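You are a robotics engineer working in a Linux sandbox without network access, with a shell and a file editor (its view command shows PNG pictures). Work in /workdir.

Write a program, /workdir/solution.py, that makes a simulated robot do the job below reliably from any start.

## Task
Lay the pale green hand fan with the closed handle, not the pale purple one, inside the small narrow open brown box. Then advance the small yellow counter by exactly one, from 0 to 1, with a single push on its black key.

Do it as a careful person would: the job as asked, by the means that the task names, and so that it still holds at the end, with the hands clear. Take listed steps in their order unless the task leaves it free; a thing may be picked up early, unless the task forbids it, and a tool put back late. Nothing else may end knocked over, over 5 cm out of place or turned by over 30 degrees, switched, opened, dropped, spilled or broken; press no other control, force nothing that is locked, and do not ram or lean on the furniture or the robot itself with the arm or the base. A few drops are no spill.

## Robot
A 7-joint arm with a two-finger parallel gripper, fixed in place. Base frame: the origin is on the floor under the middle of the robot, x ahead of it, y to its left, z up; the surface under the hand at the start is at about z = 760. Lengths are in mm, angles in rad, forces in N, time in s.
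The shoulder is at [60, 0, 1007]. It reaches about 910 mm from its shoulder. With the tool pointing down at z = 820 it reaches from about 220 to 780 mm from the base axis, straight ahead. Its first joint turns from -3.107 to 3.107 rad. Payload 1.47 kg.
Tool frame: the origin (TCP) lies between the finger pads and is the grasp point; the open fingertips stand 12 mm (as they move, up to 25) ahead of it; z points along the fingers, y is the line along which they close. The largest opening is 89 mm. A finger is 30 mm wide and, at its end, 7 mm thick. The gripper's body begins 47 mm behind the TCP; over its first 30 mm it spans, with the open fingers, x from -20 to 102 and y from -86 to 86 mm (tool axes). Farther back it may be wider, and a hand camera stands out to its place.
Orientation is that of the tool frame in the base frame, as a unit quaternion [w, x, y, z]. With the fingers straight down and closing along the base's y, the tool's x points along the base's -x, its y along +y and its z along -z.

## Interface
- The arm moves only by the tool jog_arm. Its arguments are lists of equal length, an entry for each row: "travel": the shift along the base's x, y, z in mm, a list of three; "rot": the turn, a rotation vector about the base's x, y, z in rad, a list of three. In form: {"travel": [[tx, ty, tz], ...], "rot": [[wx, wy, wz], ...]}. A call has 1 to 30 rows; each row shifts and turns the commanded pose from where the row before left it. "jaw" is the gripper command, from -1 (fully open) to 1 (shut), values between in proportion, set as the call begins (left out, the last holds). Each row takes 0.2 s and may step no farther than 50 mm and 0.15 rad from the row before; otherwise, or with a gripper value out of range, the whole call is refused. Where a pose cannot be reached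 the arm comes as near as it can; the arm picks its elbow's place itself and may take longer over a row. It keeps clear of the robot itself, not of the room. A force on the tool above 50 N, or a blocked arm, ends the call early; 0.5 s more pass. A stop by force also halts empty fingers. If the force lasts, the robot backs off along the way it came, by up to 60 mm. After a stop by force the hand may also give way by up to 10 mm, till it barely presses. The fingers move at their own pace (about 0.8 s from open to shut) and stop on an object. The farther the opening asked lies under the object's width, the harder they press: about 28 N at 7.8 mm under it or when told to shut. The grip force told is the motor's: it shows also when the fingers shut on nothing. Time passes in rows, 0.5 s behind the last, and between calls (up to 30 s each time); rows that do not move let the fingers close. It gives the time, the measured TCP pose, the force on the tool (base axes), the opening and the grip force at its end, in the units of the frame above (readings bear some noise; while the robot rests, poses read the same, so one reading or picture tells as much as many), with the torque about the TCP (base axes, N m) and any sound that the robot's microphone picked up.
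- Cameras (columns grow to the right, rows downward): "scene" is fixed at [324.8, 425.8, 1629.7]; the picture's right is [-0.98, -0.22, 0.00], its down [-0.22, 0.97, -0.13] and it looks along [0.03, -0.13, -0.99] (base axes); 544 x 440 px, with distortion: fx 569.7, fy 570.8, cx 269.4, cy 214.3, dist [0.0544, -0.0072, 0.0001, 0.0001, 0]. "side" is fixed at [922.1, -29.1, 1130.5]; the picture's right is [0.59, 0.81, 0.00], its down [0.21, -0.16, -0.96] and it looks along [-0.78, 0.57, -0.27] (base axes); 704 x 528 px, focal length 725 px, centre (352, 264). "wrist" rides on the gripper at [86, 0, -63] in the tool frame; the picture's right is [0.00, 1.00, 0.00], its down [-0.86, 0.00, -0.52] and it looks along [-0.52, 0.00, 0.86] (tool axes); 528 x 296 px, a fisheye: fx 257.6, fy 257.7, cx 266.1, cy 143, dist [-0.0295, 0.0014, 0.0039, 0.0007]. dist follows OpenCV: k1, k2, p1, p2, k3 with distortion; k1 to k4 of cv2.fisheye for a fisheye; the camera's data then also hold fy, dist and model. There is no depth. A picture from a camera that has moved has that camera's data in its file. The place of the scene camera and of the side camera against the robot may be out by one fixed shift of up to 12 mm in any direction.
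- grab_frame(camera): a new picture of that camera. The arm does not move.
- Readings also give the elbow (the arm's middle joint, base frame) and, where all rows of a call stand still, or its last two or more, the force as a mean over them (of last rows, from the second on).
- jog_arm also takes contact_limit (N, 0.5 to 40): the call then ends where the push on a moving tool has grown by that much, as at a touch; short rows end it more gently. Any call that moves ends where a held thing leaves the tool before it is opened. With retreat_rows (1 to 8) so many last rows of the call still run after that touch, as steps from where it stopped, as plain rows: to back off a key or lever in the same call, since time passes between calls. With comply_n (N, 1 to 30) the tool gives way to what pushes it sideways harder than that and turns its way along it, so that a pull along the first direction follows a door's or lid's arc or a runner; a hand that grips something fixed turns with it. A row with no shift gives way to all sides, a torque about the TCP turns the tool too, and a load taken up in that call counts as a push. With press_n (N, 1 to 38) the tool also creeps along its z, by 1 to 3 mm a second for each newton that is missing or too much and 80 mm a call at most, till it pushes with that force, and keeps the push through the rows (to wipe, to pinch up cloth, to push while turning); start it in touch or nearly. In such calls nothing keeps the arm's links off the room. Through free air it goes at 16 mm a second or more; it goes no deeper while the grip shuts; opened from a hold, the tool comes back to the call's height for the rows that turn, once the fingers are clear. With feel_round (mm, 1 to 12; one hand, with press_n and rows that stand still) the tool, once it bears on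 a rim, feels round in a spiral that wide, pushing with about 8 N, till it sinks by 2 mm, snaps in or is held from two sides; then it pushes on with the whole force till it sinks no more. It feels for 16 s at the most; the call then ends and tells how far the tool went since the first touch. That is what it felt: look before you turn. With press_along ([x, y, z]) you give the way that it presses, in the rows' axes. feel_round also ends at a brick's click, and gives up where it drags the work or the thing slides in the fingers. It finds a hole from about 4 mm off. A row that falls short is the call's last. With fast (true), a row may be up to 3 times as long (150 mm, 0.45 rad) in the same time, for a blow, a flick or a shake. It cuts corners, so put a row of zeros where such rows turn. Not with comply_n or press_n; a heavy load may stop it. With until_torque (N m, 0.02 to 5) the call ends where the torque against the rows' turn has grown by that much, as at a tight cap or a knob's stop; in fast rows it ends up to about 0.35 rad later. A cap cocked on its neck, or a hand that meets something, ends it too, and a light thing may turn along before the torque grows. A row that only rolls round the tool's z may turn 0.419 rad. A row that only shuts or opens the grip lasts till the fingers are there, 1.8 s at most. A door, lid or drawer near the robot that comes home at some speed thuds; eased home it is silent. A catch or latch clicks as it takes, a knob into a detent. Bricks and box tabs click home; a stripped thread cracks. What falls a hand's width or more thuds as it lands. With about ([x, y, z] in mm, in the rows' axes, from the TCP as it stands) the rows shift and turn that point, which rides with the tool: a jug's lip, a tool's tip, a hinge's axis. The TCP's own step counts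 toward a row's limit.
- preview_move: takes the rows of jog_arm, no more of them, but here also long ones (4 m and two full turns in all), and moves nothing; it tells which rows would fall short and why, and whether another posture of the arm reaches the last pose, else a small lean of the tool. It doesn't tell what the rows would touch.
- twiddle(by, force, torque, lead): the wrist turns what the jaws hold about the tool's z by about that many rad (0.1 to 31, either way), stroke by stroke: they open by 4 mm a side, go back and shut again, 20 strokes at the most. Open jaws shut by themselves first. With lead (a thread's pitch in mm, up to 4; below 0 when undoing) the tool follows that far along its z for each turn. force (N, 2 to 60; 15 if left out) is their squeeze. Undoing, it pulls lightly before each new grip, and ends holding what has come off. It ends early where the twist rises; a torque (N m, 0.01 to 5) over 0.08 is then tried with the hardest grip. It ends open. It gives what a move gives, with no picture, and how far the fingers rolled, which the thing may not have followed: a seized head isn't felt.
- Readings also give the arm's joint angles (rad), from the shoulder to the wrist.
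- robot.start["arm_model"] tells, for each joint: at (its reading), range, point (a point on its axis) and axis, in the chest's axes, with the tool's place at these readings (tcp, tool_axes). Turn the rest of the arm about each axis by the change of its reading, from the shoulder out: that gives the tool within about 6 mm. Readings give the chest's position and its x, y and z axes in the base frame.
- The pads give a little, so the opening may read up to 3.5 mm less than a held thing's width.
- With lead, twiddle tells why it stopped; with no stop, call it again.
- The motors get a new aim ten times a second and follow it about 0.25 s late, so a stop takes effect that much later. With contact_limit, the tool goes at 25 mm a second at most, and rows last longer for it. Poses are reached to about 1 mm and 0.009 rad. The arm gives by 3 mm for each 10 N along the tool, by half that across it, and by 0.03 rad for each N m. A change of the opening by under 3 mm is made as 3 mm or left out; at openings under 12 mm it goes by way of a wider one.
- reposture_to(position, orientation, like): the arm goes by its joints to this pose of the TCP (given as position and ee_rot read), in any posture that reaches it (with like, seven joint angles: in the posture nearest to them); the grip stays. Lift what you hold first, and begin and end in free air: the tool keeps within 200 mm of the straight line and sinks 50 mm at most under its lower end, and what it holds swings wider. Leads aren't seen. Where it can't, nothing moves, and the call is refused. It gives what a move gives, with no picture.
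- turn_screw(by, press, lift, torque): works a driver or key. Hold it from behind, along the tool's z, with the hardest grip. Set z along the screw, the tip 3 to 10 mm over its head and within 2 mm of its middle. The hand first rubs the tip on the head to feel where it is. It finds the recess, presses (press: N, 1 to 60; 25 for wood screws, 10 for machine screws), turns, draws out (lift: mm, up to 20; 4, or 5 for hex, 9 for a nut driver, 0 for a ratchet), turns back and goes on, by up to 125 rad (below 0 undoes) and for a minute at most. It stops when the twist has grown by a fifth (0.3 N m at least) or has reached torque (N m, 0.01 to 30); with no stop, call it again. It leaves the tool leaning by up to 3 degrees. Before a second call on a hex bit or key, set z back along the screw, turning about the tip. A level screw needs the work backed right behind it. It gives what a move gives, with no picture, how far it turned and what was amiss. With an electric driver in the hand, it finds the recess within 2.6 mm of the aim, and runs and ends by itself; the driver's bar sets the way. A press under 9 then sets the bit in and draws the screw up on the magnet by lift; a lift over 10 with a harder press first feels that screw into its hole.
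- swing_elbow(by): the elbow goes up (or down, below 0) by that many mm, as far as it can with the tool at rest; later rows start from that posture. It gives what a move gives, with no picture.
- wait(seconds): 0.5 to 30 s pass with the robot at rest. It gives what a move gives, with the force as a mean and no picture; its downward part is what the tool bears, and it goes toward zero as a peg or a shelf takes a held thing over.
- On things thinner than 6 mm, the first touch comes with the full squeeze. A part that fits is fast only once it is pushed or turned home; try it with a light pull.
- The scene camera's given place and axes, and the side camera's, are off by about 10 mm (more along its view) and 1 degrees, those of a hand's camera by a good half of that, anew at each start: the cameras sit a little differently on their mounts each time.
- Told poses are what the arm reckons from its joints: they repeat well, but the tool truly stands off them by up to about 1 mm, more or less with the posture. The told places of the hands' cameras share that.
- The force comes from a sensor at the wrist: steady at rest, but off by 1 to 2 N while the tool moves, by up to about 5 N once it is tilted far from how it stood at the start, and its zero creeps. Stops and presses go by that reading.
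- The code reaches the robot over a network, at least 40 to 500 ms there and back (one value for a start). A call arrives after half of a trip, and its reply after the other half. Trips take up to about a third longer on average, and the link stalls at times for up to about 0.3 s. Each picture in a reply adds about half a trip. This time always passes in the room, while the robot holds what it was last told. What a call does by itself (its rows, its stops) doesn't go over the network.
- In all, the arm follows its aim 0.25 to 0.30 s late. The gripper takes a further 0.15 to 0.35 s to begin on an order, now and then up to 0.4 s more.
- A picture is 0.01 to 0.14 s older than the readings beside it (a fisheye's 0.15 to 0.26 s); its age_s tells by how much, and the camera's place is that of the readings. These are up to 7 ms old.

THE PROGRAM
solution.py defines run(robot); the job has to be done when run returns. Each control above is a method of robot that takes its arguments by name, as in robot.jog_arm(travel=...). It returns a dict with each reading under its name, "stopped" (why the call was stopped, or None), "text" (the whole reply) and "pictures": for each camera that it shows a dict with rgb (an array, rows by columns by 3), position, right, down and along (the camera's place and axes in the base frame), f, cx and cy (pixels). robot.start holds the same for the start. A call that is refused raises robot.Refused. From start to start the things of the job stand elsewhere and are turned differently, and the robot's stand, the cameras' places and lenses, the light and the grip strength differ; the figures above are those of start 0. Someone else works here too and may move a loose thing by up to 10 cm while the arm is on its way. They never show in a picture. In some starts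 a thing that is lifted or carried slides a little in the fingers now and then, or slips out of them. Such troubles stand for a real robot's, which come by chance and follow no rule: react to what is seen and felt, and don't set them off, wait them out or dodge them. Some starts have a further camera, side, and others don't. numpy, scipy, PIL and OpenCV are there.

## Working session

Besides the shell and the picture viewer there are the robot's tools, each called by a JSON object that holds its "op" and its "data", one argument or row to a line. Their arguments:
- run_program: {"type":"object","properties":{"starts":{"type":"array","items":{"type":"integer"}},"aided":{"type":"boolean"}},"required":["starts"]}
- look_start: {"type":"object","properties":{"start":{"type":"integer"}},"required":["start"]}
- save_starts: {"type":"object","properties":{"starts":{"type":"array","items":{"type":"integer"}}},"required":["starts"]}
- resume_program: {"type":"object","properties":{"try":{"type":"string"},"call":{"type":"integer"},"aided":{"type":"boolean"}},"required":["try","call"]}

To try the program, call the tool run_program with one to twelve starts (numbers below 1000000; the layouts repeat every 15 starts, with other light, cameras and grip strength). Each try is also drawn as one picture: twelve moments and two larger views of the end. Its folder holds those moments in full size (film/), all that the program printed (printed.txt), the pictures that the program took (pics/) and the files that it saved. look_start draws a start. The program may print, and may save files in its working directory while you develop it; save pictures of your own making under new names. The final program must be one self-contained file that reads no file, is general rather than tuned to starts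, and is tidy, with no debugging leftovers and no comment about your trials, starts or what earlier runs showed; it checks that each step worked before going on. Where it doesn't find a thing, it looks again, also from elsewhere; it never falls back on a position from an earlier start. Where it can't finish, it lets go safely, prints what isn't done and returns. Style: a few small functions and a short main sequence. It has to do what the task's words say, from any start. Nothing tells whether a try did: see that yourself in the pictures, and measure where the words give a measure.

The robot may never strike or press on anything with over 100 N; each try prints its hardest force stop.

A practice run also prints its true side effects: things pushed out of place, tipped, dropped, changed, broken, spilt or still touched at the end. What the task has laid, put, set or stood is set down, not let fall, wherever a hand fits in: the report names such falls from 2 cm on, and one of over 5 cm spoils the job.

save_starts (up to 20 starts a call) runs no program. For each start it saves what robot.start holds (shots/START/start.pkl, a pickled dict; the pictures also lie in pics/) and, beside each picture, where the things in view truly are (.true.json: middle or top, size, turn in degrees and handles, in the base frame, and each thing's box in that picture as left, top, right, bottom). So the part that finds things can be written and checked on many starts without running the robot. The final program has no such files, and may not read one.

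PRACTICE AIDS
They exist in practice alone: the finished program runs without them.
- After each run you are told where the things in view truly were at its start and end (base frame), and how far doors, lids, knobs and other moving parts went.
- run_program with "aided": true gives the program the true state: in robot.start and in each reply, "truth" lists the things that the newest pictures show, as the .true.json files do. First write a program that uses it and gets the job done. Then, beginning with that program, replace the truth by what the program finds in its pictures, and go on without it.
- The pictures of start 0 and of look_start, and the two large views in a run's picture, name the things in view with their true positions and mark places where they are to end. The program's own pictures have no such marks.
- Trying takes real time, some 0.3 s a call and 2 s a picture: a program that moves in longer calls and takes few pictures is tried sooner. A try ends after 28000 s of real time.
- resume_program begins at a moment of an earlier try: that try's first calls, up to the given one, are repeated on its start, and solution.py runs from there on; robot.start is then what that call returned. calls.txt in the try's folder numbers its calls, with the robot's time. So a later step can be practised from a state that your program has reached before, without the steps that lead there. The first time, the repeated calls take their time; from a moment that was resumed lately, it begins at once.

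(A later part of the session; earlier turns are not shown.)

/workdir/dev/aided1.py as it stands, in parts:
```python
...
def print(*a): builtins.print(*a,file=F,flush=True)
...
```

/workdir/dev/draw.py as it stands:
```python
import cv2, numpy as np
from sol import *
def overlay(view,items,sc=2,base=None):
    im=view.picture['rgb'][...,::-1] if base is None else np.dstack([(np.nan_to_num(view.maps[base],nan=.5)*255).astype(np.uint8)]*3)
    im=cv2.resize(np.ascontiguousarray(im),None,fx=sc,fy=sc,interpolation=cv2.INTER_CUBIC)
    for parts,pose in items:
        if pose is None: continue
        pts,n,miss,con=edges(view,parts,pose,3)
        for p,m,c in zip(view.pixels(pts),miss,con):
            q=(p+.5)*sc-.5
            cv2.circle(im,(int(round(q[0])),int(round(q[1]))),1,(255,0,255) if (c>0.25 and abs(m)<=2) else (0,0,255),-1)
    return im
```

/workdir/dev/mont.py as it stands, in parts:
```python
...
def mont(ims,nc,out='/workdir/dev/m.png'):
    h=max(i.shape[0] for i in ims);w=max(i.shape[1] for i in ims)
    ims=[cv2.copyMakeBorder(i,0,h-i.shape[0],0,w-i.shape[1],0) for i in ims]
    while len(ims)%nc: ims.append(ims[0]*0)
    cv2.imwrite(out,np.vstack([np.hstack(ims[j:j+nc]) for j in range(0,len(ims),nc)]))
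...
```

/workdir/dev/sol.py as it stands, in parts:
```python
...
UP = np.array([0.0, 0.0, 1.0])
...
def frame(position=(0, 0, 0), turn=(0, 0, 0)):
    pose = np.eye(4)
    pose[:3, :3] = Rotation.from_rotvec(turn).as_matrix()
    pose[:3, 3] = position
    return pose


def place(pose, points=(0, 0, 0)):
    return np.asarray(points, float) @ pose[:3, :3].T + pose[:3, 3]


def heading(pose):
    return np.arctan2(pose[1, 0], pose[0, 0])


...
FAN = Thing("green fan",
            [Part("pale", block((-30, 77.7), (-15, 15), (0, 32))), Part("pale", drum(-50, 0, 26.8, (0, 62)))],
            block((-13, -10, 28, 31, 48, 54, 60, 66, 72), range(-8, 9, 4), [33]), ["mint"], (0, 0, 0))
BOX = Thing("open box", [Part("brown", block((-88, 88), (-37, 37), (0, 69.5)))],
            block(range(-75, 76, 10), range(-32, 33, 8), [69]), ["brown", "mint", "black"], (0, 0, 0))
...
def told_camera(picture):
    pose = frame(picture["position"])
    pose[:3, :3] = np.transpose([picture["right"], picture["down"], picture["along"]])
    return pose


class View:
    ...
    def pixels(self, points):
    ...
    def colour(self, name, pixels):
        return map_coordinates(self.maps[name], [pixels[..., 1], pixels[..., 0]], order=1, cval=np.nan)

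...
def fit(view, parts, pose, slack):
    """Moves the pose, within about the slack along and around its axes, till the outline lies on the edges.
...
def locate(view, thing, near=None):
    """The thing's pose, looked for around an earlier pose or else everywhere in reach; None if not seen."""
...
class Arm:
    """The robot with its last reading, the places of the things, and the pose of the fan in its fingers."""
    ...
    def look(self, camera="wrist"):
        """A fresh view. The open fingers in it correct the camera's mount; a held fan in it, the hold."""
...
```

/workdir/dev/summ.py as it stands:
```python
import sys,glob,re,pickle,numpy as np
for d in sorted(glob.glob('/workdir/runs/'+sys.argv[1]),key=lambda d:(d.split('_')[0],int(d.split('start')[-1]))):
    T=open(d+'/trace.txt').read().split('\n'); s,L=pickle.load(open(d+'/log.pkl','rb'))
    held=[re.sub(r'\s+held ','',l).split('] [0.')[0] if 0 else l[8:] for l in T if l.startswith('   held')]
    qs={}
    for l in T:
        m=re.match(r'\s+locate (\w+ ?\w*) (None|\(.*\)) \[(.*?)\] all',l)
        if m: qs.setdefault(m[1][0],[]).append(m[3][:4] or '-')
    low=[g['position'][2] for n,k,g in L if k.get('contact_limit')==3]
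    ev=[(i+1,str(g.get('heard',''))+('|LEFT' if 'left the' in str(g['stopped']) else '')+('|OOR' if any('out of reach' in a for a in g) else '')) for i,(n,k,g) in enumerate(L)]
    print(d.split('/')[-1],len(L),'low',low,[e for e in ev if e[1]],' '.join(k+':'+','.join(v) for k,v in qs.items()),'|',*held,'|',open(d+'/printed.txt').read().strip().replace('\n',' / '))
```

{"op": "run_program", "data": {
  "starts": [100,101,102,103,104,105,106,107,108,109,110,111]
}}

```text
start 100: the program ran to its end; ended at 62 s after 37 calls; force stops 0; side effects: none; picture: runs/012_start100/film.png
truly, at the start (base frame, mm): finished fan middle [601.0, 389.0, 792.0], turned 45.0 degrees; fan box top [711.0, 220.0, 761.0], turned -124.0 degrees; count key middle [496.0, 548.0, 785.0], slid to -0.0 (shut 0.0, open 2.0); fan impeller middle [566.0, 354.0, 783.0], turned to 0.0 degrees (shut 0.0, open 360.0); zero key middle [525.0, 519.0, 785.0], slid to -0.0 (shut 0.0, open 2.0); tally counter middle [516.0, 545.0, 771.0], turned -45.0 degrees; handle cover middle [621.0, 410.0, 790.0], turned 45.0 degrees
truly, at the end (base frame, mm): finished fan middle [711.0, 222.0, 796.0], turned -34.0 degrees; fan box top [711.0, 221.0, 761.0], turned -124.0 degrees; count key middle [496.0, 547.0, 785.0], slid to -0.0 (shut 0.0, open 2.0); zero key middle [525.0, 518.0, 785.0], slid to -0.0 (shut 0.0, open 2.0); tally counter middle [516.0, 545.0, 771.0], turned -45.0 degrees; air tester switch middle [605.0, 606.0, 811.0], turned to 0.0 degrees (shut 0.0, open 90.0); bare fan housing middle [256.0, 750.0, 792.0], turned 147.0 degrees; cooler plug middle [236.0, 766.0, 797.0], turned to -0.0 degrees (shut 0.0, open 170.0); battery plug middle [241.0, 773.0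, 794.0], turned to -0.0 degrees (shut 0.0, open 170.0); fan impeller middle [669.0, 250.0, 787.0], turned to 4.6 degrees (shut 0.0, open 360.0); wired board middle [180.0, 718.0, 783.0], turned -57.0 degrees; wired fan middle [165.0, 741.0, 792.0], turned -57.0 degrees; fan box middle [711.0, 221.0, 795.0], turned -124.0 degrees; handle cover middle [734.0, 206.0, 793.0], turned -34.0 degrees; green fan power button middle [743.0, 200.0, 798.0], slid to -0.0 (shut 0.0, open 1.0)
truly, parts that move: count key slides from 0 (shut) to 2 (open) mm: -0 at the start, -0 to -0 on the way, -0 at the end; fan impeller turns from 0 (shut) to 360 (open) degrees: 0 at the start, 0 to 4.6 on the way, 4.6 at the end; zero key slides from 0 (shut) to 2 (open) mm: -0 at the start, -0 to -0 on the way, -0 at the end; green fan power button slides from 0 (shut) to 1 (open) mm: -0 at the start, -0 to -0 on the way, -0 at the end; air tester switch turns from 0 (shut) to 90 (open) degrees: 0 at the start, 0 to 0 on the way, 0 at the end; cooler plug turns from 0 (shut) to 170 (open) degrees: -0 at the start, -0 to -0 on the way, -0 at the end; battery plug turns from 0 (shut) to 170 (open) degrees: -0 at the start, -0 to -0 on the way, -0 at the end

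start 101: the program ran to its end; ended at 132 s after 79 calls; force stops 0; side effects: none; picture: runs/012_start101/film.png
truly, at the start (base frame, mm): finished fan middle [566.0, 354.0, 792.0], turned 45.0 degrees; fan box top [737.0, 218.0, 761.0], turned -155.0 degrees; count key middle [461.0, 512.0, 785.0], slid to -0.0 (shut 0.0, open 2.0); fan impeller middle [530.0, 318.0, 783.0], turned to 0.0 degrees (shut 0.0, open 360.0); handle cover middle [586.0, 374.0, 790.0], turned 45.0 degrees; green fan power button middle [593.0, 382.0, 794.0], slid to -0.0 (shut 0.0, open 1.0); fan box middle [737.0, 218.0, 795.0], turned -155.0 degrees; zero key middle [490.0, 483.0, 785.0], slid to -0.0 (shut 0.0, open 2.0)
truly, at the end (base frame, mm): finished fan middle [738.0, 218.0, 796.0], turned -65.0 degrees; fan box top [737.0, 218.0, 761.0], turned -155.0 degrees; count key middle [461.0, 512.0, 785.0], slid to -0.0 (shut 0.0, open 2.0); green fan power button middle [754.0, 182.0, 798.0], slid to -0.0 (shut 0.0, open 1.0); handle cover middle [750.0, 192.0, 793.0], turned -65.0 degrees; fan box middle [737.0, 218.0, 795.0], turned -155.0 degrees; purple fan power button middle [964.0, 221.0, 794.0], slid to -0.0 (shut 0.0, open 1.0); handle cover middle [971.0, 229.0, 790.0], turned -131.0 degrees; finished fan middle [990.0, 250.0, 792.0], turned -131.0 degrees; vane wheel middle [763.0, 524.0, 985.0], turned to 0.0 degrees (shut 0.0, open 360.0); bench scale middle [1101.0, 111.0, 769.0], turned -45.0 degrees; zero key middle [490.0, 483.0, 785.0], slid to -0.0 (shut 0.0, open 2.0); air tester switch middle [570.0, 570.0, 811.0], turned to 0.0 degrees (shut 0.0, open 90.0); tally counter middle [481.0, 509.0, 771.0], turned -45.0 degrees
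truly, parts that move: count key slides from 0 (shut) to 2 (open) mm: -0 at the start, -0 to -0 on the way, -0 at the end; fan impeller turns from 0 (shut) to 360 (open) degrees: 0 at the start, 0 to 7.1 on the way, 7.1 at the end; green fan power button slides from 0 (shut) to 1 (open) mm: -0 at the start, -0 to -0 on the way, -0 at the end; zero key slides from 0 (shut) to 2 (open) mm: -0 at the start, -0 to -0 on the way, -0 at the end; purple fan power button slides from 0 (shut) to 1 (open) mm: -0 at the start, -0 to -0 on the way, -0 at the end; vane wheel turns from 0 (shut) to 360 (open) degrees: 0 at the start, 0 to 0 on the way, 0 at the end; air tester switch turns from 0 (shut) to 90 (open) degrees: 0 at the start, 0 to 0 on the way, 0 at the end
Setback: the fingers met something above the fan
Setback: the fingers met something above the fan
Setback: the fingers met something above the fan
Setback: the fingers met something above the fan
Not done: lay the fan in the box; advance the counter (the fan does not lie in the box).

start 102: the program ran to its end; ended at 56 s after 38 calls; force stops 0; side effects: none; picture: runs/012_start102/film.png
truly, at the start (base frame, mm): finished fan middle [601.0, 389.0, 792.0], turned 45.0 degrees; fan box top [707.0, 75.0, 761.0], turned -25.0 degrees; count key middle [496.0, 548.0, 785.0], slid to -0.0 (shut 0.0, open 2.0); fan box middle [707.0, 75.0, 795.0], turned -25.0 degrees; fan impeller middle [566.0, 354.0, 783.0], turned to 0.0 degrees (shut 0.0, open 360.0)
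truly, at the end (base frame, mm): finished fan middle [601.0, 389.0, 792.0], turned 45.0 degrees; fan box top [707.0, 75.0, 761.0], turned -25.0 degrees; count key middle [496.0, 548.0, 785.0], slid to -0.0 (shut 0.0, open 2.0); fan box middle [707.0, 75.0, 795.0], turned -25.0 degrees; purple fan power button middle [993.0, 168.0, 794.0], slid to -0.0 (shut 0.0, open 1.0); handle cover middle [1000.0, 176.0, 790.0], turned -131.0 degrees; fan impeller middle [566.0, 354.0, 783.0], turned to 0.0 degrees (shut 0.0, open 360.0); finished fan middle [1018.0, 198.0, 792.0], turned -131.0 degrees; handle cover middle [621.0, 410.0, 790.0], turned 45.0 degrees; wired board middle [620.0, 409.0, 783.0], turned 45.0 degrees; green fan power button middle [629.0, 417.0, 794.0], slid to -0.0 (shut 0.0, open 1.0); bench scale tare button middle [1107.0, -41.0, 779.0], slid to -0.0 (shut 0.0, open 2.0); bench scale middle [1129.0, 59.0, 769.0], turned -45.0 degrees
truly, parts that move: count key slides from 0 (shut) to 2 (open) mm: -0 at the start, -0 to -0 on the way, -0 at the end; fan impeller turns from 0 (shut) to 360 (open) degrees: 0 at the start, 0 to 0 on the way, 0 at the end; green fan power button slides from 0 (shut) to 1 (open) mm: -0 at the start, -0 to -0 on the way, -0 at the end; purple fan power button slides from 0 (shut) to 1 (open) mm: -0 at the start, -0 to -0 on the way, -0 at the end; bench scale tare button slides from 0 (shut) to 2 (open) mm: -0 at the start, -0 to -0 on the way, -0 at the end; zero key slides from 0 (shut) to 2 (open) mm: -0 at the start, -0 to -0 on the way, -0 at the end; air tester switch turns from 0 (shut) to 90 (open) degrees: 0 at the start, 0 to 0 on the way, 0 at the end
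Setback: the arm did not get where it was sent
Setback: the arm did not get where it was sent
Setback: the arm did not get where it was sent
Setback: the arm did not get where it was sent
Setback: the arm did not get where it was sent
Not done: lay the fan in the box; advance the counter (the fan does not lie in the box).

start 103: the program ran to its end; ended at 111 s after 78 calls; force stops 0; side effects: none; picture: runs/012_start103/film.png
truly, at the start (base frame, mm): finished fan middle [495.0, 425.0, 792.0], turned 45.0 degrees; fan box top [631.0, 299.0, 761.0], turned 84.0 degrees; count key middle [390.0, 583.0, 785.0], slid to -0.0 (shut 0.0, open 2.0); fan impeller middle [459.0, 389.0, 783.0], turned to 0.0 degrees (shut 0.0, open 360.0); zero key middle [419.0, 554.0, 785.0], slid to -0.0 (shut 0.0, open 2.0); handle cover middle [515.0, 445.0, 790.0], turned 45.0 degrees; tally counter middle [410.0, 580.0, 771.0], turned -45.0 degrees; green fan power button middle [523.0, 452.0, 794.0], slid to -0.0 (shut 0.0, open 1.0)
truly, at the end (base frame, mm): finished fan middle [631.0, 300.0, 796.0], turned -6.0 degrees; fan box top [632.0, 299.0, 761.0], turned 84.0 degrees; count key middle [390.0, 583.0, 785.0], slid to -0.0 (shut 0.0, open 2.0); green fan power button middle [670.0, 296.0, 798.0], slid to -0.0 (shut 0.0, open 1.0); handle cover middle [660.0, 297.0, 793.0], turned -6.0 degrees; fan box middle [632.0, 299.0, 795.0], turned 84.0 degrees; purple fan power button middle [763.0, 160.0, 794.0], slid to -0.0 (shut 0.0, open 1.0); handle cover middle [770.0, 168.0, 790.0], turned -131.0 degrees; finished fan middle [789.0, 190.0, 792.0], turned -131.0 degrees; fan impeller middle [822.0, 228.0, 783.0], turned to -0.0 degrees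 (shut 0.0, open 360.0); vane wheel middle [693.0, 594.0, 985.0], turned to 0.0 degrees (shut 0.0, open 360.0); zero key middle [419.0, 554.0, 785.0], slid to -0.0 (shut 0.0, open 2.0); bench scale middle [899.0, 51.0, 769.0], turned -45.0 degrees; air tester switch middle [499.0, 641.0, 811.0], turned to 0.0 degrees (shut 0.0, open 90.0); tally counter middle [410.0, 580.0, 771.0], turned -45.0 degrees
truly, parts that move: count key slides from 0 (shut) to 2 (open) mm: -0 at the start, -0 to -0 on the way, -0 at the end; fan impeller turns from 0 (shut) to 360 (open) degrees: 0 at the start, 0 to 2.1 on the way, -0 at the end; zero key slides from 0 (shut) to 2 (open) mm: -0 at the start, -0 to -0 on the way, -0 at the end; green fan power button slides from 0 (shut) to 1 (open) mm: -0 at the start, -0 to -0 on the way, -0 at the end; purple fan power button slides from 0 (shut) to 1 (open) mm: -0 at the start, -0 to -0 on the way, -0 at the end; vane wheel turns from 0 (shut) to 360 (open) degrees: 0 at the start, 0 to 0 on the way, 0 at the end; air tester switch turns from 0 (shut) to 90 (open) degrees: 0 at the start, 0 to 0 on the way, 0 at the end; fan impeller turns from 0 (shut) to 360 (open) degrees: -0 at the start, -0 to -0 on the way, -0 at the end
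Setback: the fingers met something above the fan
Setback: the fingers met something above the fan
Setback: the fingers met something above the fan
Setback: the fingers met something above the fan
Not done: lay the fan in the box; advance the counter (the fan does not lie in the box).

start 104: the program ran to its end; ended at 135 s after 79 calls; force stops 0; side effects: none; picture: runs/012_start104/film.png
truly, at the start (base frame, mm): finished fan middle [566.0, 425.0, 792.0], turned 45.0 degrees; fan box top [802.0, 112.0, 761.0], turned 32.0 degrees; count key middle [461.0, 583.0, 785.0], slid to -0.0 (shut 0.0, open 2.0); fan impeller middle [530.0, 389.0, 783.0], turned to 0.0 degrees (shut 0.0, open 360.0); handle cover middle [586.0, 445.0, 790.0], turned 45.0 degrees; green fan power button middle [593.0, 452.0, 794.0], slid to -0.0 (shut 0.0, open 1.0)
truly, at the end (base frame, mm): finished fan middle [805.0, 113.0, 796.0], turned -57.0 degrees; fan box top [802.0, 112.0, 761.0], turned 32.0 degrees; count key middle [461.0, 583.0, 785.0], slid to -0.0 (shut 0.0, open 2.0); green fan power button middle [827.0, 81.0, 798.0], slid to -0.0 (shut 0.0, open 1.0); handle cover middle [821.0, 89.0, 793.0], turned -57.0 degrees; fan box middle [802.0, 112.0, 795.0], turned 32.0 degrees; fan impeller middle [778.0, 156.0, 787.0], turned to 4.7 degrees (shut 0.0, open 360.0); purple fan power button middle [969.0, 192.0, 794.0], slid to -0.0 (shut 0.0, open 1.0); handle cover middle [976.0, 200.0, 790.0], turned -131.0 degrees; finished fan middle [995.0, 221.0, 792.0], turned -131.0 degrees; bench scale tare button middle [1084.0, -17.0, 779.0], slid to -0.0 (shut 0.0, open 2.0); bench scale middle [1106.0, 82.0, 769.0], turned -45.0 degrees
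truly, parts that move: count key slides from 0 (shut) to 2 (open) mm: -0 at the start, -0 to -0 on the way, -0 at the end; fan impeller turns from 0 (shut) to 360 (open) degrees: 0 at the start, -0.1 to 5.1 on the way, 4.7 at the end; green fan power button slides from 0 (shut) to 1 (open) mm: -0 at the start, -0 to -0 on the way, -0 at the end; purple fan power button slides from 0 (shut) to 1 (open) mm: -0 at the start, -0 to -0 on the way, -0 at the end; bench scale tare button slides from 0 (shut) to 2 (open) mm: -0 at the start, -0 to -0 on the way, -0 at the end; zero key slides from 0 (shut) to 2 (open) mm: -0 at the start, -0 to -0 on the way, -0 at the end; air tester switch turns from 0 (shut) to 90 (open) degrees: 0 at the start, 0 to 0 on the way, 0 at the end; vane wheel turns from 0 (shut) to 360 (open) degrees: 0 at the start, 0 to 0 on the way, 0 at the end
Setback: the fingers met something above the fan
Setback: the fingers met something above the fan
Setback: the fingers met something above the fan
Setback: the fingers met something above the fan
Not done: lay the fan in the box; advance the counter (the fan does not lie in the box).

start 105: the program ran to its end; ended at 116 s after 81 calls; force stops 0; side effects: none; picture: runs/012_start105/film.png
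truly, at the start (base frame, mm): finished fan middle [530.0, 389.0, 792.0], turned 45.0 degrees; fan box top [370.0, 407.0, 761.0], turned 125.0 degrees; count key middle [425.0, 547.0, 785.0], slid to -0.0 (shut 0.0, open 2.0); fan box middle [370.0, 407.0, 795.0], turned 125.0 degrees; fan impeller middle [495.0, 354.0, 783.0], turned to 0.0 degrees (shut 0.0, open 360.0); zero key middle [454.0, 518.0, 785.0], slid to -0.0 (shut 0.0, open 2.0); tally counter middle [445.0, 545.0, 771.0], turned -45.0 degrees; handle cover middle [551.0, 410.0, 790.0], turned 45.0 degrees
truly, at the end (base frame, mm): finished fan middle [372.0, 408.0, 796.0], turned 35.0 degrees; fan box top [370.0, 407.0, 761.0], turned 125.0 degrees; count key middle [426.0, 547.0, 785.0], slid to -0.0 (shut 0.0, open 2.0); zero key middle [455.0, 518.0, 785.0], slid to -0.0 (shut 0.0, open 2.0); tally counter middle [445.0, 545.0, 771.0], turned -45.0 degrees; air tester switch middle [534.0, 605.0, 811.0], turned to 0.0 degrees (shut 0.0, open 90.0); green fan power button middle [404.0, 431.0, 798.0], slid to -0.0 (shut 0.0, open 1.0); handle cover middle [395.0, 425.0, 793.0], turned 35.0 degrees; fan box middle [370.0, 407.0, 795.0], turned 125.0 degrees; fan impeller middle [331.0, 379.0, 787.0], turned to -0.1 degrees (shut 0.0, open 360.0); bare fan housing middle [185.0, 750.0, 792.0], turned 147.0 degrees; cooler plug middle [165.0, 766.0, 797.0], turned to -0.0 degrees (shut 0.0, open 170.0); battery plug middle [170.0, 773.0, 794.0], turned to -0.0 degrees (shut 0.0, open 170.0); wired board middle [109.0, 718.0, 783.0], turned -57.0 degrees; wired fan middle [94.0, 741.0, 792.0], turned -57.0 degrees
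truly, parts that move: count key slides from 0 (shut) to 2 (open) mm: -0 at the start, -0 to -0 on the way, -0 at the end; fan impeller turns from 0 (shut) to 360 (open) degrees: 0 at the start, -0.9 to 0 on the way, -0.1 at the end; zero key slides from 0 (shut) to 2 (open) mm: -0 at the start, -0 to -0 on the way, -0 at the end; green fan power button slides from 0 (shut) to 1 (open) mm: -0 at the start, -0 to -0 on the way, -0 at the end; air tester switch turns from 0 (shut) to 90 (open) degrees: 0 at the start, 0 to 0 on the way, 0 at the end; motor plug turns from 0 (shut) to 170 (open) degrees: -0 at the start, -0 to -0 on the way, -0 at the end; cooler plug turns from 0 (shut) to 170 (open) degrees: -0 at the start, -0 to -0 on the way, -0 at the end; battery plug turns from 0 (shut) to 170 (open) degrees: -0 at the start, -0 to -0 on the way, -0 at the end
Setback: the fan slipped out of the fingers
Setback: the fan slipped out of the fingers
Setback: the fan slipped out of the fingers

start 106: the program ran to its end; ended at 67 s after 37 calls; force stops 0; side effects: none; picture: runs/012_start106/film.png
truly, at the start (base frame, mm): finished fan middle [601.0, 389.0, 792.0], turned 45.0 degrees; fan box top [669.0, 198.0, 761.0], turned 51.0 degrees; count key middle [496.0, 548.0, 785.0], slid to -0.0 (shut 0.0, open 2.0); wired board middle [56.0, 658.0, 783.0], turned -131.0 degrees; wired fan middle [73.0, 678.0, 792.0], turned -131.0 degrees; wired board middle [180.0, 718.0, 783.0], turned -57.0 degrees; wired fan middle [165.0, 741.0, 792.0], turned -57.0 degrees; wired board middle [30.0, 704.0, 783.0], turned -127.0 degrees; zero key middle [525.0, 519.0, 785.0], slid to -0.0 (shut 0.0, open 2.0); bare fan housing middle [256.0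, 750.0, 792.0], turned 147.0 degrees; tally counter middle [516.0, 545.0, 771.0], turned -45.0 degrees; wired fan middle [46.0, 726.0, 792.0], turned -127.0 degrees
truly, at the end (base frame, mm): finished fan middle [669.0, 199.0, 796.0], turned -39.0 degrees; fan box top [669.0, 198.0, 761.0], turned 51.0 degrees; count key middle [496.0, 548.0, 785.0], slid to -0.0 (shut 0.0, open 2.0); zero key middle [525.0, 519.0, 785.0], slid to -0.0 (shut 0.0, open 2.0); tally counter middle [516.0, 545.0, 771.0], turned -45.0 degrees; air tester switch middle [605.0, 606.0, 811.0], turned to 0.0 degrees (shut 0.0, open 90.0); vane wheel middle [799.0, 559.0, 985.0], turned to 0.0 degrees (shut 0.0, open 360.0); bare fan housing middle [256.0, 750.0, 792.0], turned 147.0 degrees; cooler plug middle [236.0, 766.0, 797.0], turned to -0.0 degrees (shut 0.0, open 170.0); battery plug middle [241.0, 773.0, 794.0], turned to -0.0 degrees (shut 0.0, open 170.0); fan impeller middle [629.0, 231.0, 787.0], turned to 4.4 degrees (shut 0.0, open 360.0); wired board middle [180.0, 718.0, 783.0], turned -57.0 degrees; wired fan middle [165.0, 741.0, 792.0], turned -57.0 degrees; fan box middle [669.0, 198.0, 795.0], turned 51.0 degrees; handle cover middle [691.0, 182.0, 793.0], turned -39.0 degrees; green fan power button middle [699.0, 175.0, 798.0], slid to -0.0 (shut 0.0, open 1.0)
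truly, parts that move: count key slides from 0 (shut) to 2 (open) mm: -0 at the start, -0 to -0 on the way, -0 at the end; zero key slides from 0 (shut) to 2 (open) mm: -0 at the start, -0 to -0 on the way, -0 at the end; fan impeller turns from 0 (shut) to 360 (open) degrees: 0 at the start, 0 to 4.4 on the way, 4.4 at the end; green fan power button slides from 0 (shut) to 1 (open) mm: -0 at the start, -0 to -0 on the way, -0 at the end; vane wheel turns from 0 (shut) to 360 (open) degrees: 0 at the start, 0 to 0 on the way, 0 at the end; air tester switch turns from 0 (shut) to 90 (open) degrees: 0 at the start, 0 to 0 on the way, 0 at the end; cooler plug turns from 0 (shut) to 170 (open) degrees: -0 at the start, -0 to -0 on the way, -0 at the end; battery plug turns from 0 (shut) to 170 (open) degrees: -0 at the start, -0 to -0 on the way, -0 at the end

start 107: the program ran to its end; ended at 72 s after 37 calls; force stops 0; side effects: none; picture: runs/012_start107/film.png
truly, at the start (base frame, mm): finished fan middle [566.0, 354.0, 792.0], turned 45.0 degrees; fan box top [695.0, 6.0, 761.0], turned -44.0 degrees; count key middle [461.0, 512.0, 785.0], slid to -0.0 (shut 0.0, open 2.0); fan box middle [695.0, 6.0, 795.0], turned -44.0 degrees
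truly, at the end (base frame, mm): finished fan middle [695.0, 5.0, 796.0], turned 46.0 degrees; fan box top [695.0, 6.0, 761.0], turned -44.0 degrees; count key middle [461.0, 512.0, 785.0], slid to -0.0 (shut 0.0, open 2.0); zero key middle [490.0, 483.0, 785.0], slid to -0.0 (shut 0.0, open 2.0); tally counter middle [481.0, 509.0, 771.0], turned -45.0 degrees; air tester switch middle [570.0, 570.0, 811.0], turned to 0.0 degrees (shut 0.0, open 90.0); vane wheel middle [764.0, 523.0, 985.0], turned to 0.0 degrees (shut 0.0, open 360.0); bare fan housing middle [221.0, 715.0, 792.0], turned 147.0 degrees; cooler plug middle [201.0, 731.0, 797.0], turned to -0.0 degrees (shut 0.0, open 170.0); battery plug middle [206.0, 738.0, 794.0], turned to -0.0 degrees (shut 0.0, open 170.0); wired board middle [145.0, 683.0, 783.0], turned -57.0 degrees; wired fan middle [130.0, 706.0, 792.0], turned -57.0 degrees
truly, parts that move: count key slides from 0 (shut) to 2 (open) mm: -0 at the start, -0 to -0 on the way, -0 at the end; fan impeller turns from 0 (shut) to 360 (open) degrees: 0 at the start, -2 to 0 on the way, -2 at the end; green fan power button slides from 0 (shut) to 1 (open) mm: -0 at the start, -0 to -0 on the way, -0 at the end; purple fan power button slides from 0 (shut) to 1 (open) mm: -0 at the start, -0 to -0 on the way, -0 at the end; bench scale tare button slides from 0 (shut) to 2 (open) mm: -0 at the start, -0 to -0 on the way, -0 at the end; zero key slides from 0 (shut) to 2 (open) mm: -0 at the start, -0 to -0 on the way, -0 at the end; air tester switch turns from 0 (shut) to 90 (open) degrees: 0 at the start, 0 to 0 on the way, 0 at the end; vane wheel turns from 0 (shut) to 360 (open) degrees: 0 at the start, 0 to 0 on the way, 0 at the end

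start 108: the program ran to its end; ended at 75 s after 37 calls; force stops 0; side effects: none; picture: runs/012_start108/film.png
truly, at the start (base frame, mm): finished fan middle [601.0, 389.0, 792.0], turned 45.0 degrees; fan box top [474.0, 298.0, 761.0], turned 38.0 degrees; count key middle [496.0, 548.0, 785.0], slid to -0.0 (shut 0.0, open 2.0); wired board middle [56.0, 658.0, 783.0], turned -131.0 degrees; wired fan middle [73.0, 678.0, 792.0], turned -131.0 degrees
truly, at the end (base frame, mm): finished fan middle [475.0, 298.0, 796.0], turned -52.0 degrees; fan box top [475.0, 298.0, 761.0], turned 38.0 degrees; count key middle [496.0, 548.0, 785.0], slid to -0.0 (shut 0.0, open 2.0); zero key middle [525.0, 519.0, 785.0], slid to -0.0 (shut 0.0, open 2.0); tally counter middle [516.0, 545.0, 771.0], turned -45.0 degrees; air tester switch middle [605.0, 606.0, 811.0], turned to 0.0 degrees (shut 0.0, open 90.0); fan box middle [475.0, 298.0, 795.0], turned 38.0 degrees; fan impeller middle [298.0, 723.0, 783.0], turned to -0.0 degrees (shut 0.0, open 360.0); handle cover middle [493.0, 275.0, 793.0], turned -52.0 degrees; green fan power button middle [499.0, 267.0, 798.0], slid to -0.0 (shut 0.0, open 1.0); vane wheel middle [799.0, 559.0, 985.0], turned to 0.0 degrees (shut 0.0, open 360.0); bare fan housing middle [256.0, 750.0, 792.0], turned 147.0 degrees; cooler plug middle [236.0, 766.0, 797.0], turned to -0.0 degrees (shut 0.0, open 170.0); battery plug middle [241.0, 773.0, 794.0], turned to -0.0 degrees (shut 0.0, open 170.0); wired board middle [180.0, 718.0, 783.0], turned -57.0 degrees; wired fan middle [165.0, 741.0, 792.0], turned -57.0 degrees
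truly, parts that move: count key slides from 0 (shut) to 2 (open) mm: -0 at the start, -0 to -0 on the way, -0 at the end; fan impeller turns from 0 (shut) to 360 (open) degrees: 0 at the start, 0 to 7.2 on the way, -0 at the end; green fan power button slides from 0 (shut) to 1 (open) mm: -0 at the start, -0 to -0 on the way, -0 at the end; zero key slides from 0 (shut) to 2 (open) mm: -0 at the start, -0 to -0 on the way, -0 at the end; air tester switch turns from 0 (shut) to 90 (open) degrees: 0 at the start, 0 to 0 on the way, 0 at the end; vane wheel turns from 0 (shut) to 360 (open) degrees: 0 at the start, 0 to 0 on the way, 0 at the end; purple fan power button slides from 0 (shut) to 1 (open) mm: -0 at the start, -0 to -0 on the way, -0 at the end; fan impeller turns from 0 (shut) to 360 (open) degrees: 7.1 at the start, 7.1 to 7.1 on the way, 7.1 at the end

start 109: the program ran to its end; ended at 62 s after 36 calls; force stops 0; side effects: none; picture: runs/012_start109/film.png
truly, at the start (base frame, mm): finished fan middle [530.0, 389.0, 792.0], turned 45.0 degrees; fan box top [546.0, 143.0, 761.0], turned -84.0 degrees; count key middle [425.0, 547.0, 785.0], slid to -0.0 (shut 0.0, open 2.0); fan impeller middle [495.0, 354.0, 783.0], turned to 0.0 degrees (shut 0.0, open 360.0); zero key middle [454.0, 518.0, 785.0], slid to -0.0 (shut 0.0, open 2.0); tally counter middle [445.0, 545.0, 771.0], turned -45.0 degrees; handle cover middle [551.0, 410.0, 790.0], turned 45.0 degrees; green fan power button middle [558.0, 417.0, 794.0], slid to -0.0 (shut 0.0, open 1.0); air tester switch middle [534.0, 605.0, 811.0], turned to 0.0 degrees (shut 0.0, open 90.0)
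truly, at the end (base frame, mm): finished fan middle [540.0, 142.0, 796.0], turned 6.0 degrees; fan box top [546.0, 142.0, 761.0], turned -84.0 degrees; count key middle [426.0, 547.0, 785.0], slid to -0.0 (shut 0.0, open 2.0); zero key middle [455.0, 519.0, 785.0], slid to -0.0 (shut 0.0, open 2.0); tally counter middle [445.0, 545.0, 771.0], turned -45.0 degrees; air tester switch middle [534.0, 605.0, 811.0], turned to 0.0 degrees (shut 0.0, open 90.0); vane wheel middle [728.0, 559.0, 985.0], turned to 0.0 degrees (shut 0.0, open 360.0); bare fan housing middle [185.0, 750.0, 792.0], turned 147.0 degrees; cooler plug middle [165.0, 766.0, 797.0], turned to -0.0 degrees (shut 0.0, open 170.0); battery plug middle [170.0, 773.0, 794.0], turned to -0.0 degrees (shut 0.0, open 170.0); wired board middle [109.0, 718.0, 783.0], turned -57.0 degrees; wired fan middle [94.0, 741.0, 792.0], turned -57.0 degrees; fan impeller middle [490.0, 137.0, 787.0], turned to 0.3 degrees (shut 0.0, open 360.0); fan box middle [546.0, 142.0, 795.0], turned -84.0 degrees; handle cover middle [568.0, 145.0, 793.0], turned 6.0 degrees; green fan power button middle [579.0, 146.0, 798.0], slid to -0.0 (shut 0.0, open 1.0)
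truly, parts that move: count key slides from 0 (shut) to 2 (open) mm: -0 at the start, -0 to -0 on the way, -0 at the end; fan impeller turns from 0 (shut) to 360 (open) degrees: 0 at the start, 0 to 0.4 on the way, 0.3 at the end; zero key slides from 0 (shut) to 2 (open) mm: -0 at the start, -0 to -0 on the way, -0 at the end; green fan power button slides from 0 (shut) to 1 (open) mm: -0 at the start, -0 to -0 on the way, -0 at the end; air tester switch turns from 0 (shut) to 90 (open) degrees: 0 at the start, 0 to 0 on the way, 0 at the end; vane wheel turns from 0 (shut) to 360 (open) degrees: 0 at the start, 0 to 0 on the way, 0 at the end; cooler plug turns from 0 (shut) to 170 (open) degrees: -0 at the start, -0 to -0 on the way, -0 at the end; battery plug turns from 0 (shut) to 170 (open) degrees: -0 at the start, -0 to -0 on the way, -0 at the end

start 110: the program ran to its end; ended at 120 s after 89 calls; force stops 0; side effects: none; picture: runs/012_start110/film.png
truly, at the start (base frame, mm): finished fan middle [566.0, 354.0, 792.0], turned 45.0 degrees; fan box top [728.0, -38.0, 761.0], turned 34.0 degrees; count key middle [461.0, 512.0, 785.0], slid to -0.0 (shut 0.0, open 2.0)
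truly, at the end (base frame, mm): finished fan middle [728.0, -34.0, 796.0], turned -56.0 degrees; fan box top [729.0, -38.0, 761.0], turned 34.0 degrees; count key middle [461.0, 512.0, 785.0], slid to -0.0 (shut 0.0, open 2.0); zero key middle [490.0, 483.0, 785.0], slid to -0.0 (shut 0.0, open 2.0); tally counter middle [481.0, 509.0, 771.0], turned -45.0 degrees; air tester switch middle [570.0, 570.0, 811.0], turned to 0.0 degrees (shut 0.0, open 90.0); bare fan housing middle [220.0, 715.0, 792.0], turned 147.0 degrees; cooler plug middle [200.0, 731.0, 797.0], turned to -0.0 degrees (shut 0.0, open 170.0); battery plug middle [205.0, 738.0, 794.0], turned to -0.0 degrees (shut 0.0, open 170.0); wired board middle [144.0, 683.0, 783.0], turned -57.0 degrees; wired fan middle [129.0, 706.0, 792.0], turned -57.0 degrees
truly, parts that move: count key slides from 0 (shut) to 2 (open) mm: -0 at the start, -0 to -0 on the way, -0 at the end; purple fan power button slides from 0 (shut) to 1 (open) mm: -0 at the start, -0 to -0 on the way, -0 at the end; bench scale tare button slides from 0 (shut) to 2 (open) mm: -0 at the start, -0 to -0 on the way, -0 at the end; fan impeller turns from 0 (shut) to 360 (open) degrees: 0 at the start, 0 to 0 on the way, 0 at the end; fan impeller turns from 0 (shut) to 360 (open) degrees: -0 at the start, -0 to -0 on the way, -0 at the end; green fan power button slides from 0 (shut) to 1 (open) mm: -0 at the start, -0 to -0 on the way, -0 at the end; fan impeller turns from 0 (shut) to 360 (open) degrees: -0 at the start, -0 to -0 on the way, -0 at the end; zero key slides from 0 (shut) to 2 (open) mm: -0 at the start, -0 to -0 on the way, -0 at the end
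Setback: the fingers met something above the fan
Setback: the fingers met something above the fan
Setback: the fingers met something above the fan
Setback: the fingers met something above the fan

start 111: the program ran to its end; ended at 74 s after 53 calls; force stops 0; side effects: none; picture: runs/012_start111/film.png
truly, at the start (base frame, mm): finished fan middle [530.0, 389.0, 792.0], turned 45.0 degrees; fan box top [545.0, 188.0, 761.0], turned 173.0 degrees; count key middle [425.0, 547.0, 785.0], slid to -0.0 (shut 0.0, open 2.0); fan impeller middle [495.0, 354.0, 783.0], turned to 0.0 degrees (shut 0.0, open 360.0); handle cover middle [551.0, 410.0, 790.0], turned 45.0 degrees; green fan power button middle [558.0, 417.0, 794.0], slid to -0.0 (shut 0.0, open 1.0); zero key middle [454.0, 518.0, 785.0], slid to -0.0 (shut 0.0, open 2.0); fan box middle [545.0, 188.0, 795.0], turned 173.0 degrees; tally counter middle [445.0, 545.0, 771.0], turned -45.0 degrees; air tester switch middle [534.0, 605.0, 811.0], turned to 0.0 degrees (shut 0.0, open 90.0); vane wheel middle [728.0, 559.0, 985.0], turned to 0.0 degrees (shut 0.0, open 360.0)
truly, at the end (base frame, mm): finished fan middle [545.0, 187.0, 796.0], turned 83.0 degrees; fan box top [545.0, 188.0, 761.0], turned 173.0 degrees; count key middle [426.0, 547.0, 785.0], slid to -0.0 (shut 0.0, open 2.0); zero key middle [455.0, 518.0, 785.0], slid to -0.0 (shut 0.0, open 2.0); tally counter middle [445.0, 545.0, 771.0], turned -45.0 degrees; air tester switch middle [534.0, 605.0, 811.0], turned to 0.0 degrees (shut 0.0, open 90.0); vane wheel middle [728.0, 559.0, 985.0], turned to 0.0 degrees (shut 0.0, open 360.0); bare fan housing middle [185.0, 750.0, 792.0], turned 147.0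 degrees; cooler plug middle [165.0, 766.0, 797.0], turned to -0.0 degrees (shut 0.0, open 170.0); battery plug middle [170.0, 773.0, 794.0], turned to -0.0 degrees (shut 0.0, open 170.0); green fan power button middle [550.0, 225.0, 798.0], slid to -0.0 (shut 0.0, open 1.0); handle cover middle [549.0, 215.0, 793.0], turned 83.0 degrees; wired board middle [109.0, 718.0, 783.0], turned -57.0 degrees; fan box middle [545.0, 188.0, 795.0], turned 173.0 degrees; wired fan middle [94.0, 741.0, 792.0], turned -57.0 degrees; fan impeller middle [539.0, 137.0, 787.0], turned to -4.4 degrees (shut 0.0, open 360.0)
truly, parts that move: count key slides from 0 (shut) to 2 (open) mm: -0 at the start, -0 to -0 on the way, -0 at the end; fan impeller turns from 0 (shut) to 360 (open) degrees: 0 at the start, -4.4 to 0 on the way, -4.4 at the end; green fan power button slides from 0 (shut) to 1 (open) mm: -0 at the start, -0 to -0 on the way, -0 at the end; zero key slides from 0 (shut) to 2 (open) mm: -0 at the start, -0 to -0 on the way, -0 at the end; air tester switch turns from 0 (shut) to 90 (open) degrees: 0 at the start, 0 to 0 on the way, 0 at the end; vane wheel turns from 0 (shut) to 360 (open) degrees: 0 at the start, 0 to 0 on the way, 0 at the end; purple fan power button slides from 0 (shut) to 1 (open) mm: -0 at the start, -0 to -0 on the way, -0 at the end; cooler plug turns from 0 (shut) to 170 (open) degrees: -0 at the start, -0 to -0 on the way, -0 at the end
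Setback: the fan slipped out of the fingers
```

```bash
cd /workdir/dev; python summ.py '012_*' | cut -c1-420; sed -n 14,26p ../runs/012_start102/trace.txt | cut -c1-250; sed -n 24,40p ../runs/012_start101/trace.txt | cut -c1-200; ls ../runs/012_start101/pics | head -30 | tr '\n' ' '
```

```text
012_start100 37 low [809.3] [(36, 'click')] g:0.85,-,0.99,0.99,1.0 o:1.0,1.0,1.0,1.0 c:1.0,0.94,0.93 | [0.6, 0.3, 13.6] [-0.1, -1.4, 0.5] [0.74, 0.74, 0.74] | 
012_start101 79 low [809.6] [] g:0.95,-,1.0,1.0,-,0.91,0.85,0.65,0.91,0.85,0.73,0.91,0.85,-,0.91,0.85,- o:1.0,1.0,1.0,1.0,1.0,1.0,1.0,1.0 c:1.0 | [-1.1, -0.0, 14.2] [0.5, 0.2, 0.0] [0.81, 0.8, 0.75] | Setback: the fingers met something above the fan / Setback: the fingers met something above the fan / Setback: the fingers met something above the fan / Setback: the fingers met something above the fan / Not done: lay t
012_start102 38 low [] [(8, '|OOR'), (9, '|OOR'), (14, '|OOR'), (20, '|OOR'), (26, '|OOR'), (32, '|OOR')] g:1.0,-,0.96,-,-,-,-,- o:1.0,1.0,1.0,1.0,1.0,1.0,1.0 c:1.0 | | Setback: the arm did not get where it was sent / Setback: the arm did not get where it was sent / Setback: the arm did not get where it was sent / Setback: the arm did not get where it was sent / Setback: the arm did not get where it was sent / Not do
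012_start103 78 low [809.0] [] g:0.86,-,1.0,1.0,-,0.9,0.84,-,0.9,0.84,-,0.9,0.83,-,0.9,0.84,- o:0.99,1.0,1.0,1.0,1.0,1.0,1.0,1.0 c:1.0 | [0.1, 0.0, 14.1] [-0.2, -0.6, 0.0] [0.67, 0.68, 0.73] | Setback: the fingers met something above the fan / Setback: the fingers met something above the fan / Setback: the fingers met something above the fan / Setback: the fingers met something above the fan / Not done: lay the fan i
012_start104 79 low [814.5] [] g:1.0,-,1.0,1.0,-,0.88,0.84,-,0.88,0.84,-,0.88,0.85,-,0.87,0.85,- o:1.0,1.0,0.99,1.0,1.0,1.0,1.0,1.0 c:1.0 | [0.1, -0.3, 13.1] [-0.1, -1.0, -0.3] [0.81, 0.81, 0.81] | Setback: the fingers met something above the fan / Setback: the fingers met something above the fan / Setback: the fingers met something above the fan / Setback: the fingers met something above the fan / Not done: lay the 
012_start105 81 low [809.1] [(14, '|LEFT'), (29, '|LEFT'), (44, '|LEFT'), (80, 'click')] g:0.74,1.0,0.96,0.96,1.0,0.93,0.95,0.98,0.94,0.94,0.99,0.95,0.94,0.95 o:1.0,1.0,1.0,1.0,1.0,1.0,1.0 c:1.0,0.94,0.94 | [-0.6, -0.2, 14.0] [0.0, 0.1, -0.2] [0.74, 0.74, 0.72] | Setback: the fan slipped out of the fingers / Setback: the fan slipped out of the fingers / Setback: the fan slipped out of the fingers
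012_start106 37 low [809.8] [(36, 'click')] g:0.75,-,1.0,1.0,0.99 o:1.0,1.0,1.0,1.0 c:1.0,0.93,0.93 | [-0.1, 0.1, 13.7] [-0.0, 0.1, -0.2] [0.82, 0.82, 0.82] | 
012_start107 37 low [809.9] [(36, 'click')] g:0.85,-,0.99,0.99,0.99 o:1.0,1.0,1.0,1.0 c:1.0,0.93,0.92 | [0.4, 0.0, 13.9] [0.0, 0.2, 0.1] [0.82, 0.82, 0.82] | 
012_start108 37 low [809.7] [(36, 'click')] g:0.89,0.75,1.0,1.0,0.98 o:1.0,1.0,1.0,1.0 c:1.0,0.95,0.93 | [-0.9, -0.2, 14.2] [0.1, 0.0, 0.2] [0.84, 0.84, 0.84] | 
012_start109 36 low [809.2] [(35, 'click')] g:0.82,-,0.98,1.0,0.78 o:0.99,1.0,1.0,1.0 c:0.94,0.93,0.93 | [6.8, -0.5, 7.7] [0.1, -6.5, 0.3] [0.75, 0.75, 0.78] | 
012_start110 89 low [810.1] [(88, 'click')] g:1.0,-,1.0,1.0,-,0.9,0.84,-,0.91,0.84,-,0.91,0.83,-,0.9,0.83,0.93 o:1.0,1.0,1.0,1.0,1.0,1.0,1.0,1.0 c:1.0,0.94,0.94 | [4.0, 0.2, 8.9] [0.4, -6.9, 0.1] [0.72, 0.72, 0.84] | Setback: the fingers met something above the fan / Setback: the fingers met something above the fan / Setback: the fingers met something above the fan / Setback: the fingers met something above the fan
012_start111 53 low [809.6] [(15, '|LEFT'), (52, 'click')] g:0.78,-,1.0,1.0,-,1.0,1.0,0.96 o:1.0,1.0,1.0,1.0,1.0 c:0.96,0.94,0.93 | [1.0, 0.1, 14.4] [-0.3, -0.2, 0.3] [0.82, 0.82, 0.82] | Setback: the fan slipped out of the fingers
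   locate green fan ([603.0, 390.4, 760.2], 44.8) [0.96] all [0.96, 0.65, 0.46, 0.4, 0.38] 0.2
8 jog_arm 2 {} 15.1 [600.1, 368.3, 895.0] [-0.3, 0.1, 0.1] 88.8 {'out of reach, approached as far as the arm can': 'row 1 (row 1: joint 1 at its end (1 is at the shoulder); short by 26.0 mm and 0.017 rad)'}
9 jog_arm 1 {} 16.2 [599.6, 367.3, 895.9] [-0.1, 0.0, 0.0] 88.8 {'out of reach, approached as far as the arm can': 'row 1 (row 1: joint 1 at its end (1 is at the shoulder); short by 4.0 mm and 0.0 rad)'}
10 jog_arm 1 {'jaw': -1.0} 17.3 [599.8, 367.0, 896.0] [-0.1, 0.0, 0.1] 88.8 {}
11 jog_arm 9 {} 19.8 [714.9, 93.2, 930.8] [0.0, -0.2, 0.1] 88.8 {}
13 pic wrist []
   mount [91.7, -2.4, -70.8] 0.81
   locate open box ([706.6, 74.6, 759.2], 65.1) [1.0] all [1.0, 1.0, 1.0, 0.55, 0.55] 0.2
   locate green fan None [] all [0.29, 0.29, 0.28, 0.24, 0.17] 0.1
14 jog_arm 10 {} 24.1 [636.0, 334.1, 903.1] [0.0, -0.2, -0.3] 88.8 {'out of reach, approached as far as the arm can': 'row 8 (row 8: joint 1 at its end (1 is at the shoulder); short by 6.0 mm and 0.0 rad)'}
15 jog_arm 1 {} 25.1 [635.7, 334.1, 902.8] [0.0, 0.0, 0.0] 88.8 {}
16 jog_arm 1 {'jaw': -1.0} 26.0 [635.9, 334.0, 902.7] [0.1, -0.1, 0.1] 88.8 {}
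17 jog_arm 8 {} 28.4 [714.5, 92.5, 930.0] [0.1, 0.0, 0.2] 88.8 {}
16 jog_arm 17 {} 37.2 [742.8, 204.4, 896.0] [-0.3, -0.1, -1.1] 28.8 {}
18 pic wrist []
   held [-1.1, -0.0, 14.2] [0.5, 0.2, 0.0] [0.81, 0.8, 0.75]
   locate open box ([736.9, 218.9, 757.8], 115.1) [1.0] all [1.0, 1.0, 1.0] 0.1
19 jog_arm 1 {} 40.7 [736.1, 217.0, 896.4] [0.1, 0.0, -0.8] 28.8 {}
20 jog_arm 7 {'contact_limit': 3} 45.5 [737.6, 218.0, 809.6] [-0.6, 0.2, 0.5] 28.8 {'stopped': "stopped in row 7: the force on the tool changed by as much as was asked; the commanded pose now lies on 
21 jog_arm 1 {'jaw': 0.21} 47.1 [738.2, 218.2, 811.6] [-1.5, -0.2, 3.1] 34.0 {}
22 jog_arm 3 {} 48.6 [737.2, 218.8, 897.7] [0.2, 0.2, 0.3] 34.4 {}
23 jog_arm 1 {'jaw': -1.0} 50.7 [737.5, 218.5, 897.8] [0.1, 0.1, 0.4] 88.8 {}
24 jog_arm 2 {} 52.1 [745.8, 200.3, 929.3] [0.3, 0.1, 0.0] 88.8 {}
26 pic wrist []
   mount [85.4, 1.2, -68.6] 0.81
   locate open box ([737.3, 218.7, 756.9], 115.1) [1.0] all [1.0, 1.0, 1.0] 0.1
   locate green fan None [] all [0.75, 0.52, 0.46, 0.38, 0.36] 0.3
27 jog_arm 1 {} 56.5 [743.5, 205.7, 895.8] [0.1, 0.0, 0.1] 88.8 {}
29 pic wrist []
   mount [85.4, 1.2, -68.6] 0.79
000_scene.json 000_scene.png 000_side.json 000_side.png 000_wrist.json 000_wrist.png 006_wrist.json 006_wrist.png 010_wrist.json 010_wrist.png 014_wrist.json 014_wrist.png 023_wrist.json 023_wrist.png 033_wrist.json 033_wrist.png 037_wrist.json 037_wrist.png 041_wrist.json 041_wrist.png 049_wrist.json 049_wrist.png 053_wrist.json 053_wrist.png 057_wrist.json 057_wrist.png 065_wrist.json 065_wrist.png 069_wrist.json 069_wrist.png 
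```

```bash
cd /workdir/dev; cat > rep.py <<'EOF'
import pickle,glob
from sol import *
from draw import overlay; from mont import mont
np.set_printoptions(precision=2,suppress=True,linewidth=200)
class Fake:
    def wait(s,**k): return s.reading
    def grab_frame(s,camera): return s.pic
def views(d):
    """yields (call number, view, reading) for empty-hand wrist pictures with calibrated mounts"""
    s,L=pickle.load(open(glob.glob('/workdir/runs/'+d)[0]+'/log.pkl','rb'))
    a=Arm.__new__(Arm); a.robot=Fake(); a.reading=s; a.held=None
    a.mount,a.mount_quality=inv(a.pose)@told_camera(s['pictures']['wrist']),.5
    for i,(n,k,g) in enumerate(L):
        if n=='grab_frame':
            a.robot.pic=g; yield i+1,a.look(k['camera']),a
        else: a.robot.reading=g
EOF
python -c "
from rep import *
s,L=pickle.load(open('/workdir/runs/012_start102/log.pkl','rb'))
print(s['position'],s['joint angles'],s['elbow'])
for n,k,g in L[:20]:
    if n=='jog_arm': print(g['position'],g['joint angles'],g['elbow'])
ims=[]
for st,c in ((101,26),(103,25),(104,26),(110,26),(109,25),(100,26)):
    for i,v,a in views('012_start%d'%st):
        if i>=c-1:
            B=locate(v,BOX,a.pose); F,q=fit(v,FAN.parts,frame(place(B)+4*UP,heading(a.pose)*UP),(20,20,3,.002,.002,.3))
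            print(st,i,q,v.colour('mint',v.pixels(place(F,FAN.spots))).reshape(-1,5).mean(1))
            ims+=[overlay(v,[(FAN.parts,F)],1),overlay(v,[],1,'pale'),overlay(v,[],1,'mint')]; break
mont(ims,3)
"
```

```text
[466.1, 43.9, 1037.6] [1.517, -0.681, -1.068, 2.049, -0.588, 1.482, -2.522] [97.0, -167.0, 1251.0]
[466.1, 43.7, 1037.6] [1.517, -0.681, -1.068, 2.049, -0.588, 1.482, -2.522] [97.0, -167.0, 1251.0]
[704.2, 60.3, 930.2] [2.749, -0.813, -2.32, 1.189, -0.574, 1.368, -0.761] [294.0, -55.1, 1182.0]
[599.1, 369.3, 895.7] [3.065, -1.286, -1.587, 1.171, -1.302, 1.658, 0.311] [345.1, 30.9, 1089.3]
[600.1, 368.3, 895.0] [3.061, -1.288, -1.587, 1.173, -1.302, 1.656, 0.311] [345.2, 29.9, 1088.2]
[599.6, 367.3, 895.9] [3.056, -1.286, -1.585, 1.178, -1.3, 1.658, 0.311] [345.3, 28.1, 1088.7]
[599.8, 367.0, 896.0] [3.056, -1.285, -1.585, 1.176, -1.3, 1.658, 0.311] [345.3, 28.1, 1088.7]
[714.9, 93.2, 930.8] [2.686, -1.26, -1.548, 1.028, -1.319, 1.745, -0.539] [333.1, -75.0, 1097.9]
[636.0, 334.1, 903.1] [3.068, -1.279, -1.604, 1.04, -1.299, 1.689, 0.12] [344.0, 32.0, 1089.2]
[635.7, 334.1, 902.8] [3.056, -1.281, -1.6, 1.063, -1.3, 1.679, 0.127] [345.0, 28.0, 1088.9]
[635.9, 334.0, 902.7] [3.056, -1.281, -1.6, 1.061, -1.3, 1.679, 0.127] [345.0, 28.0, 1088.9]
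[714.5, 92.5, 930.0] [2.686, -1.262, -1.548, 1.023, -1.312, 1.749, -0.536] [332.9, -75.0, 1097.1]
[635.8, 332.6, 902.0] [3.058, -1.278, -1.606, 1.059, -1.299, 1.682, 0.124] [344.0, 29.1, 1090.1]
101 26 0.9440559440559442 [1. 1. 1. 1. 1. 1. 1. 1. 1.]
103 25 0.9521276595744681 [0.97 1.   1.   1.   1.   1.   1.   1.   1.  ]
104 26 0.9024767846947931 [0.95 1.   1.   1.   1.   1.   1.   1.   1.  ]
110 26 0.9399036060333634 [1. 1. 1. 1. 1. 1. 1. 1. 1.]
109 25 0.7786347517730496 [0.96 0.97 1.   1.   1.   1.   1.   1.   1.  ]
100 26 1.0 [1. 1. 1. 1. 1. 1. 1. 1. 1.]
```

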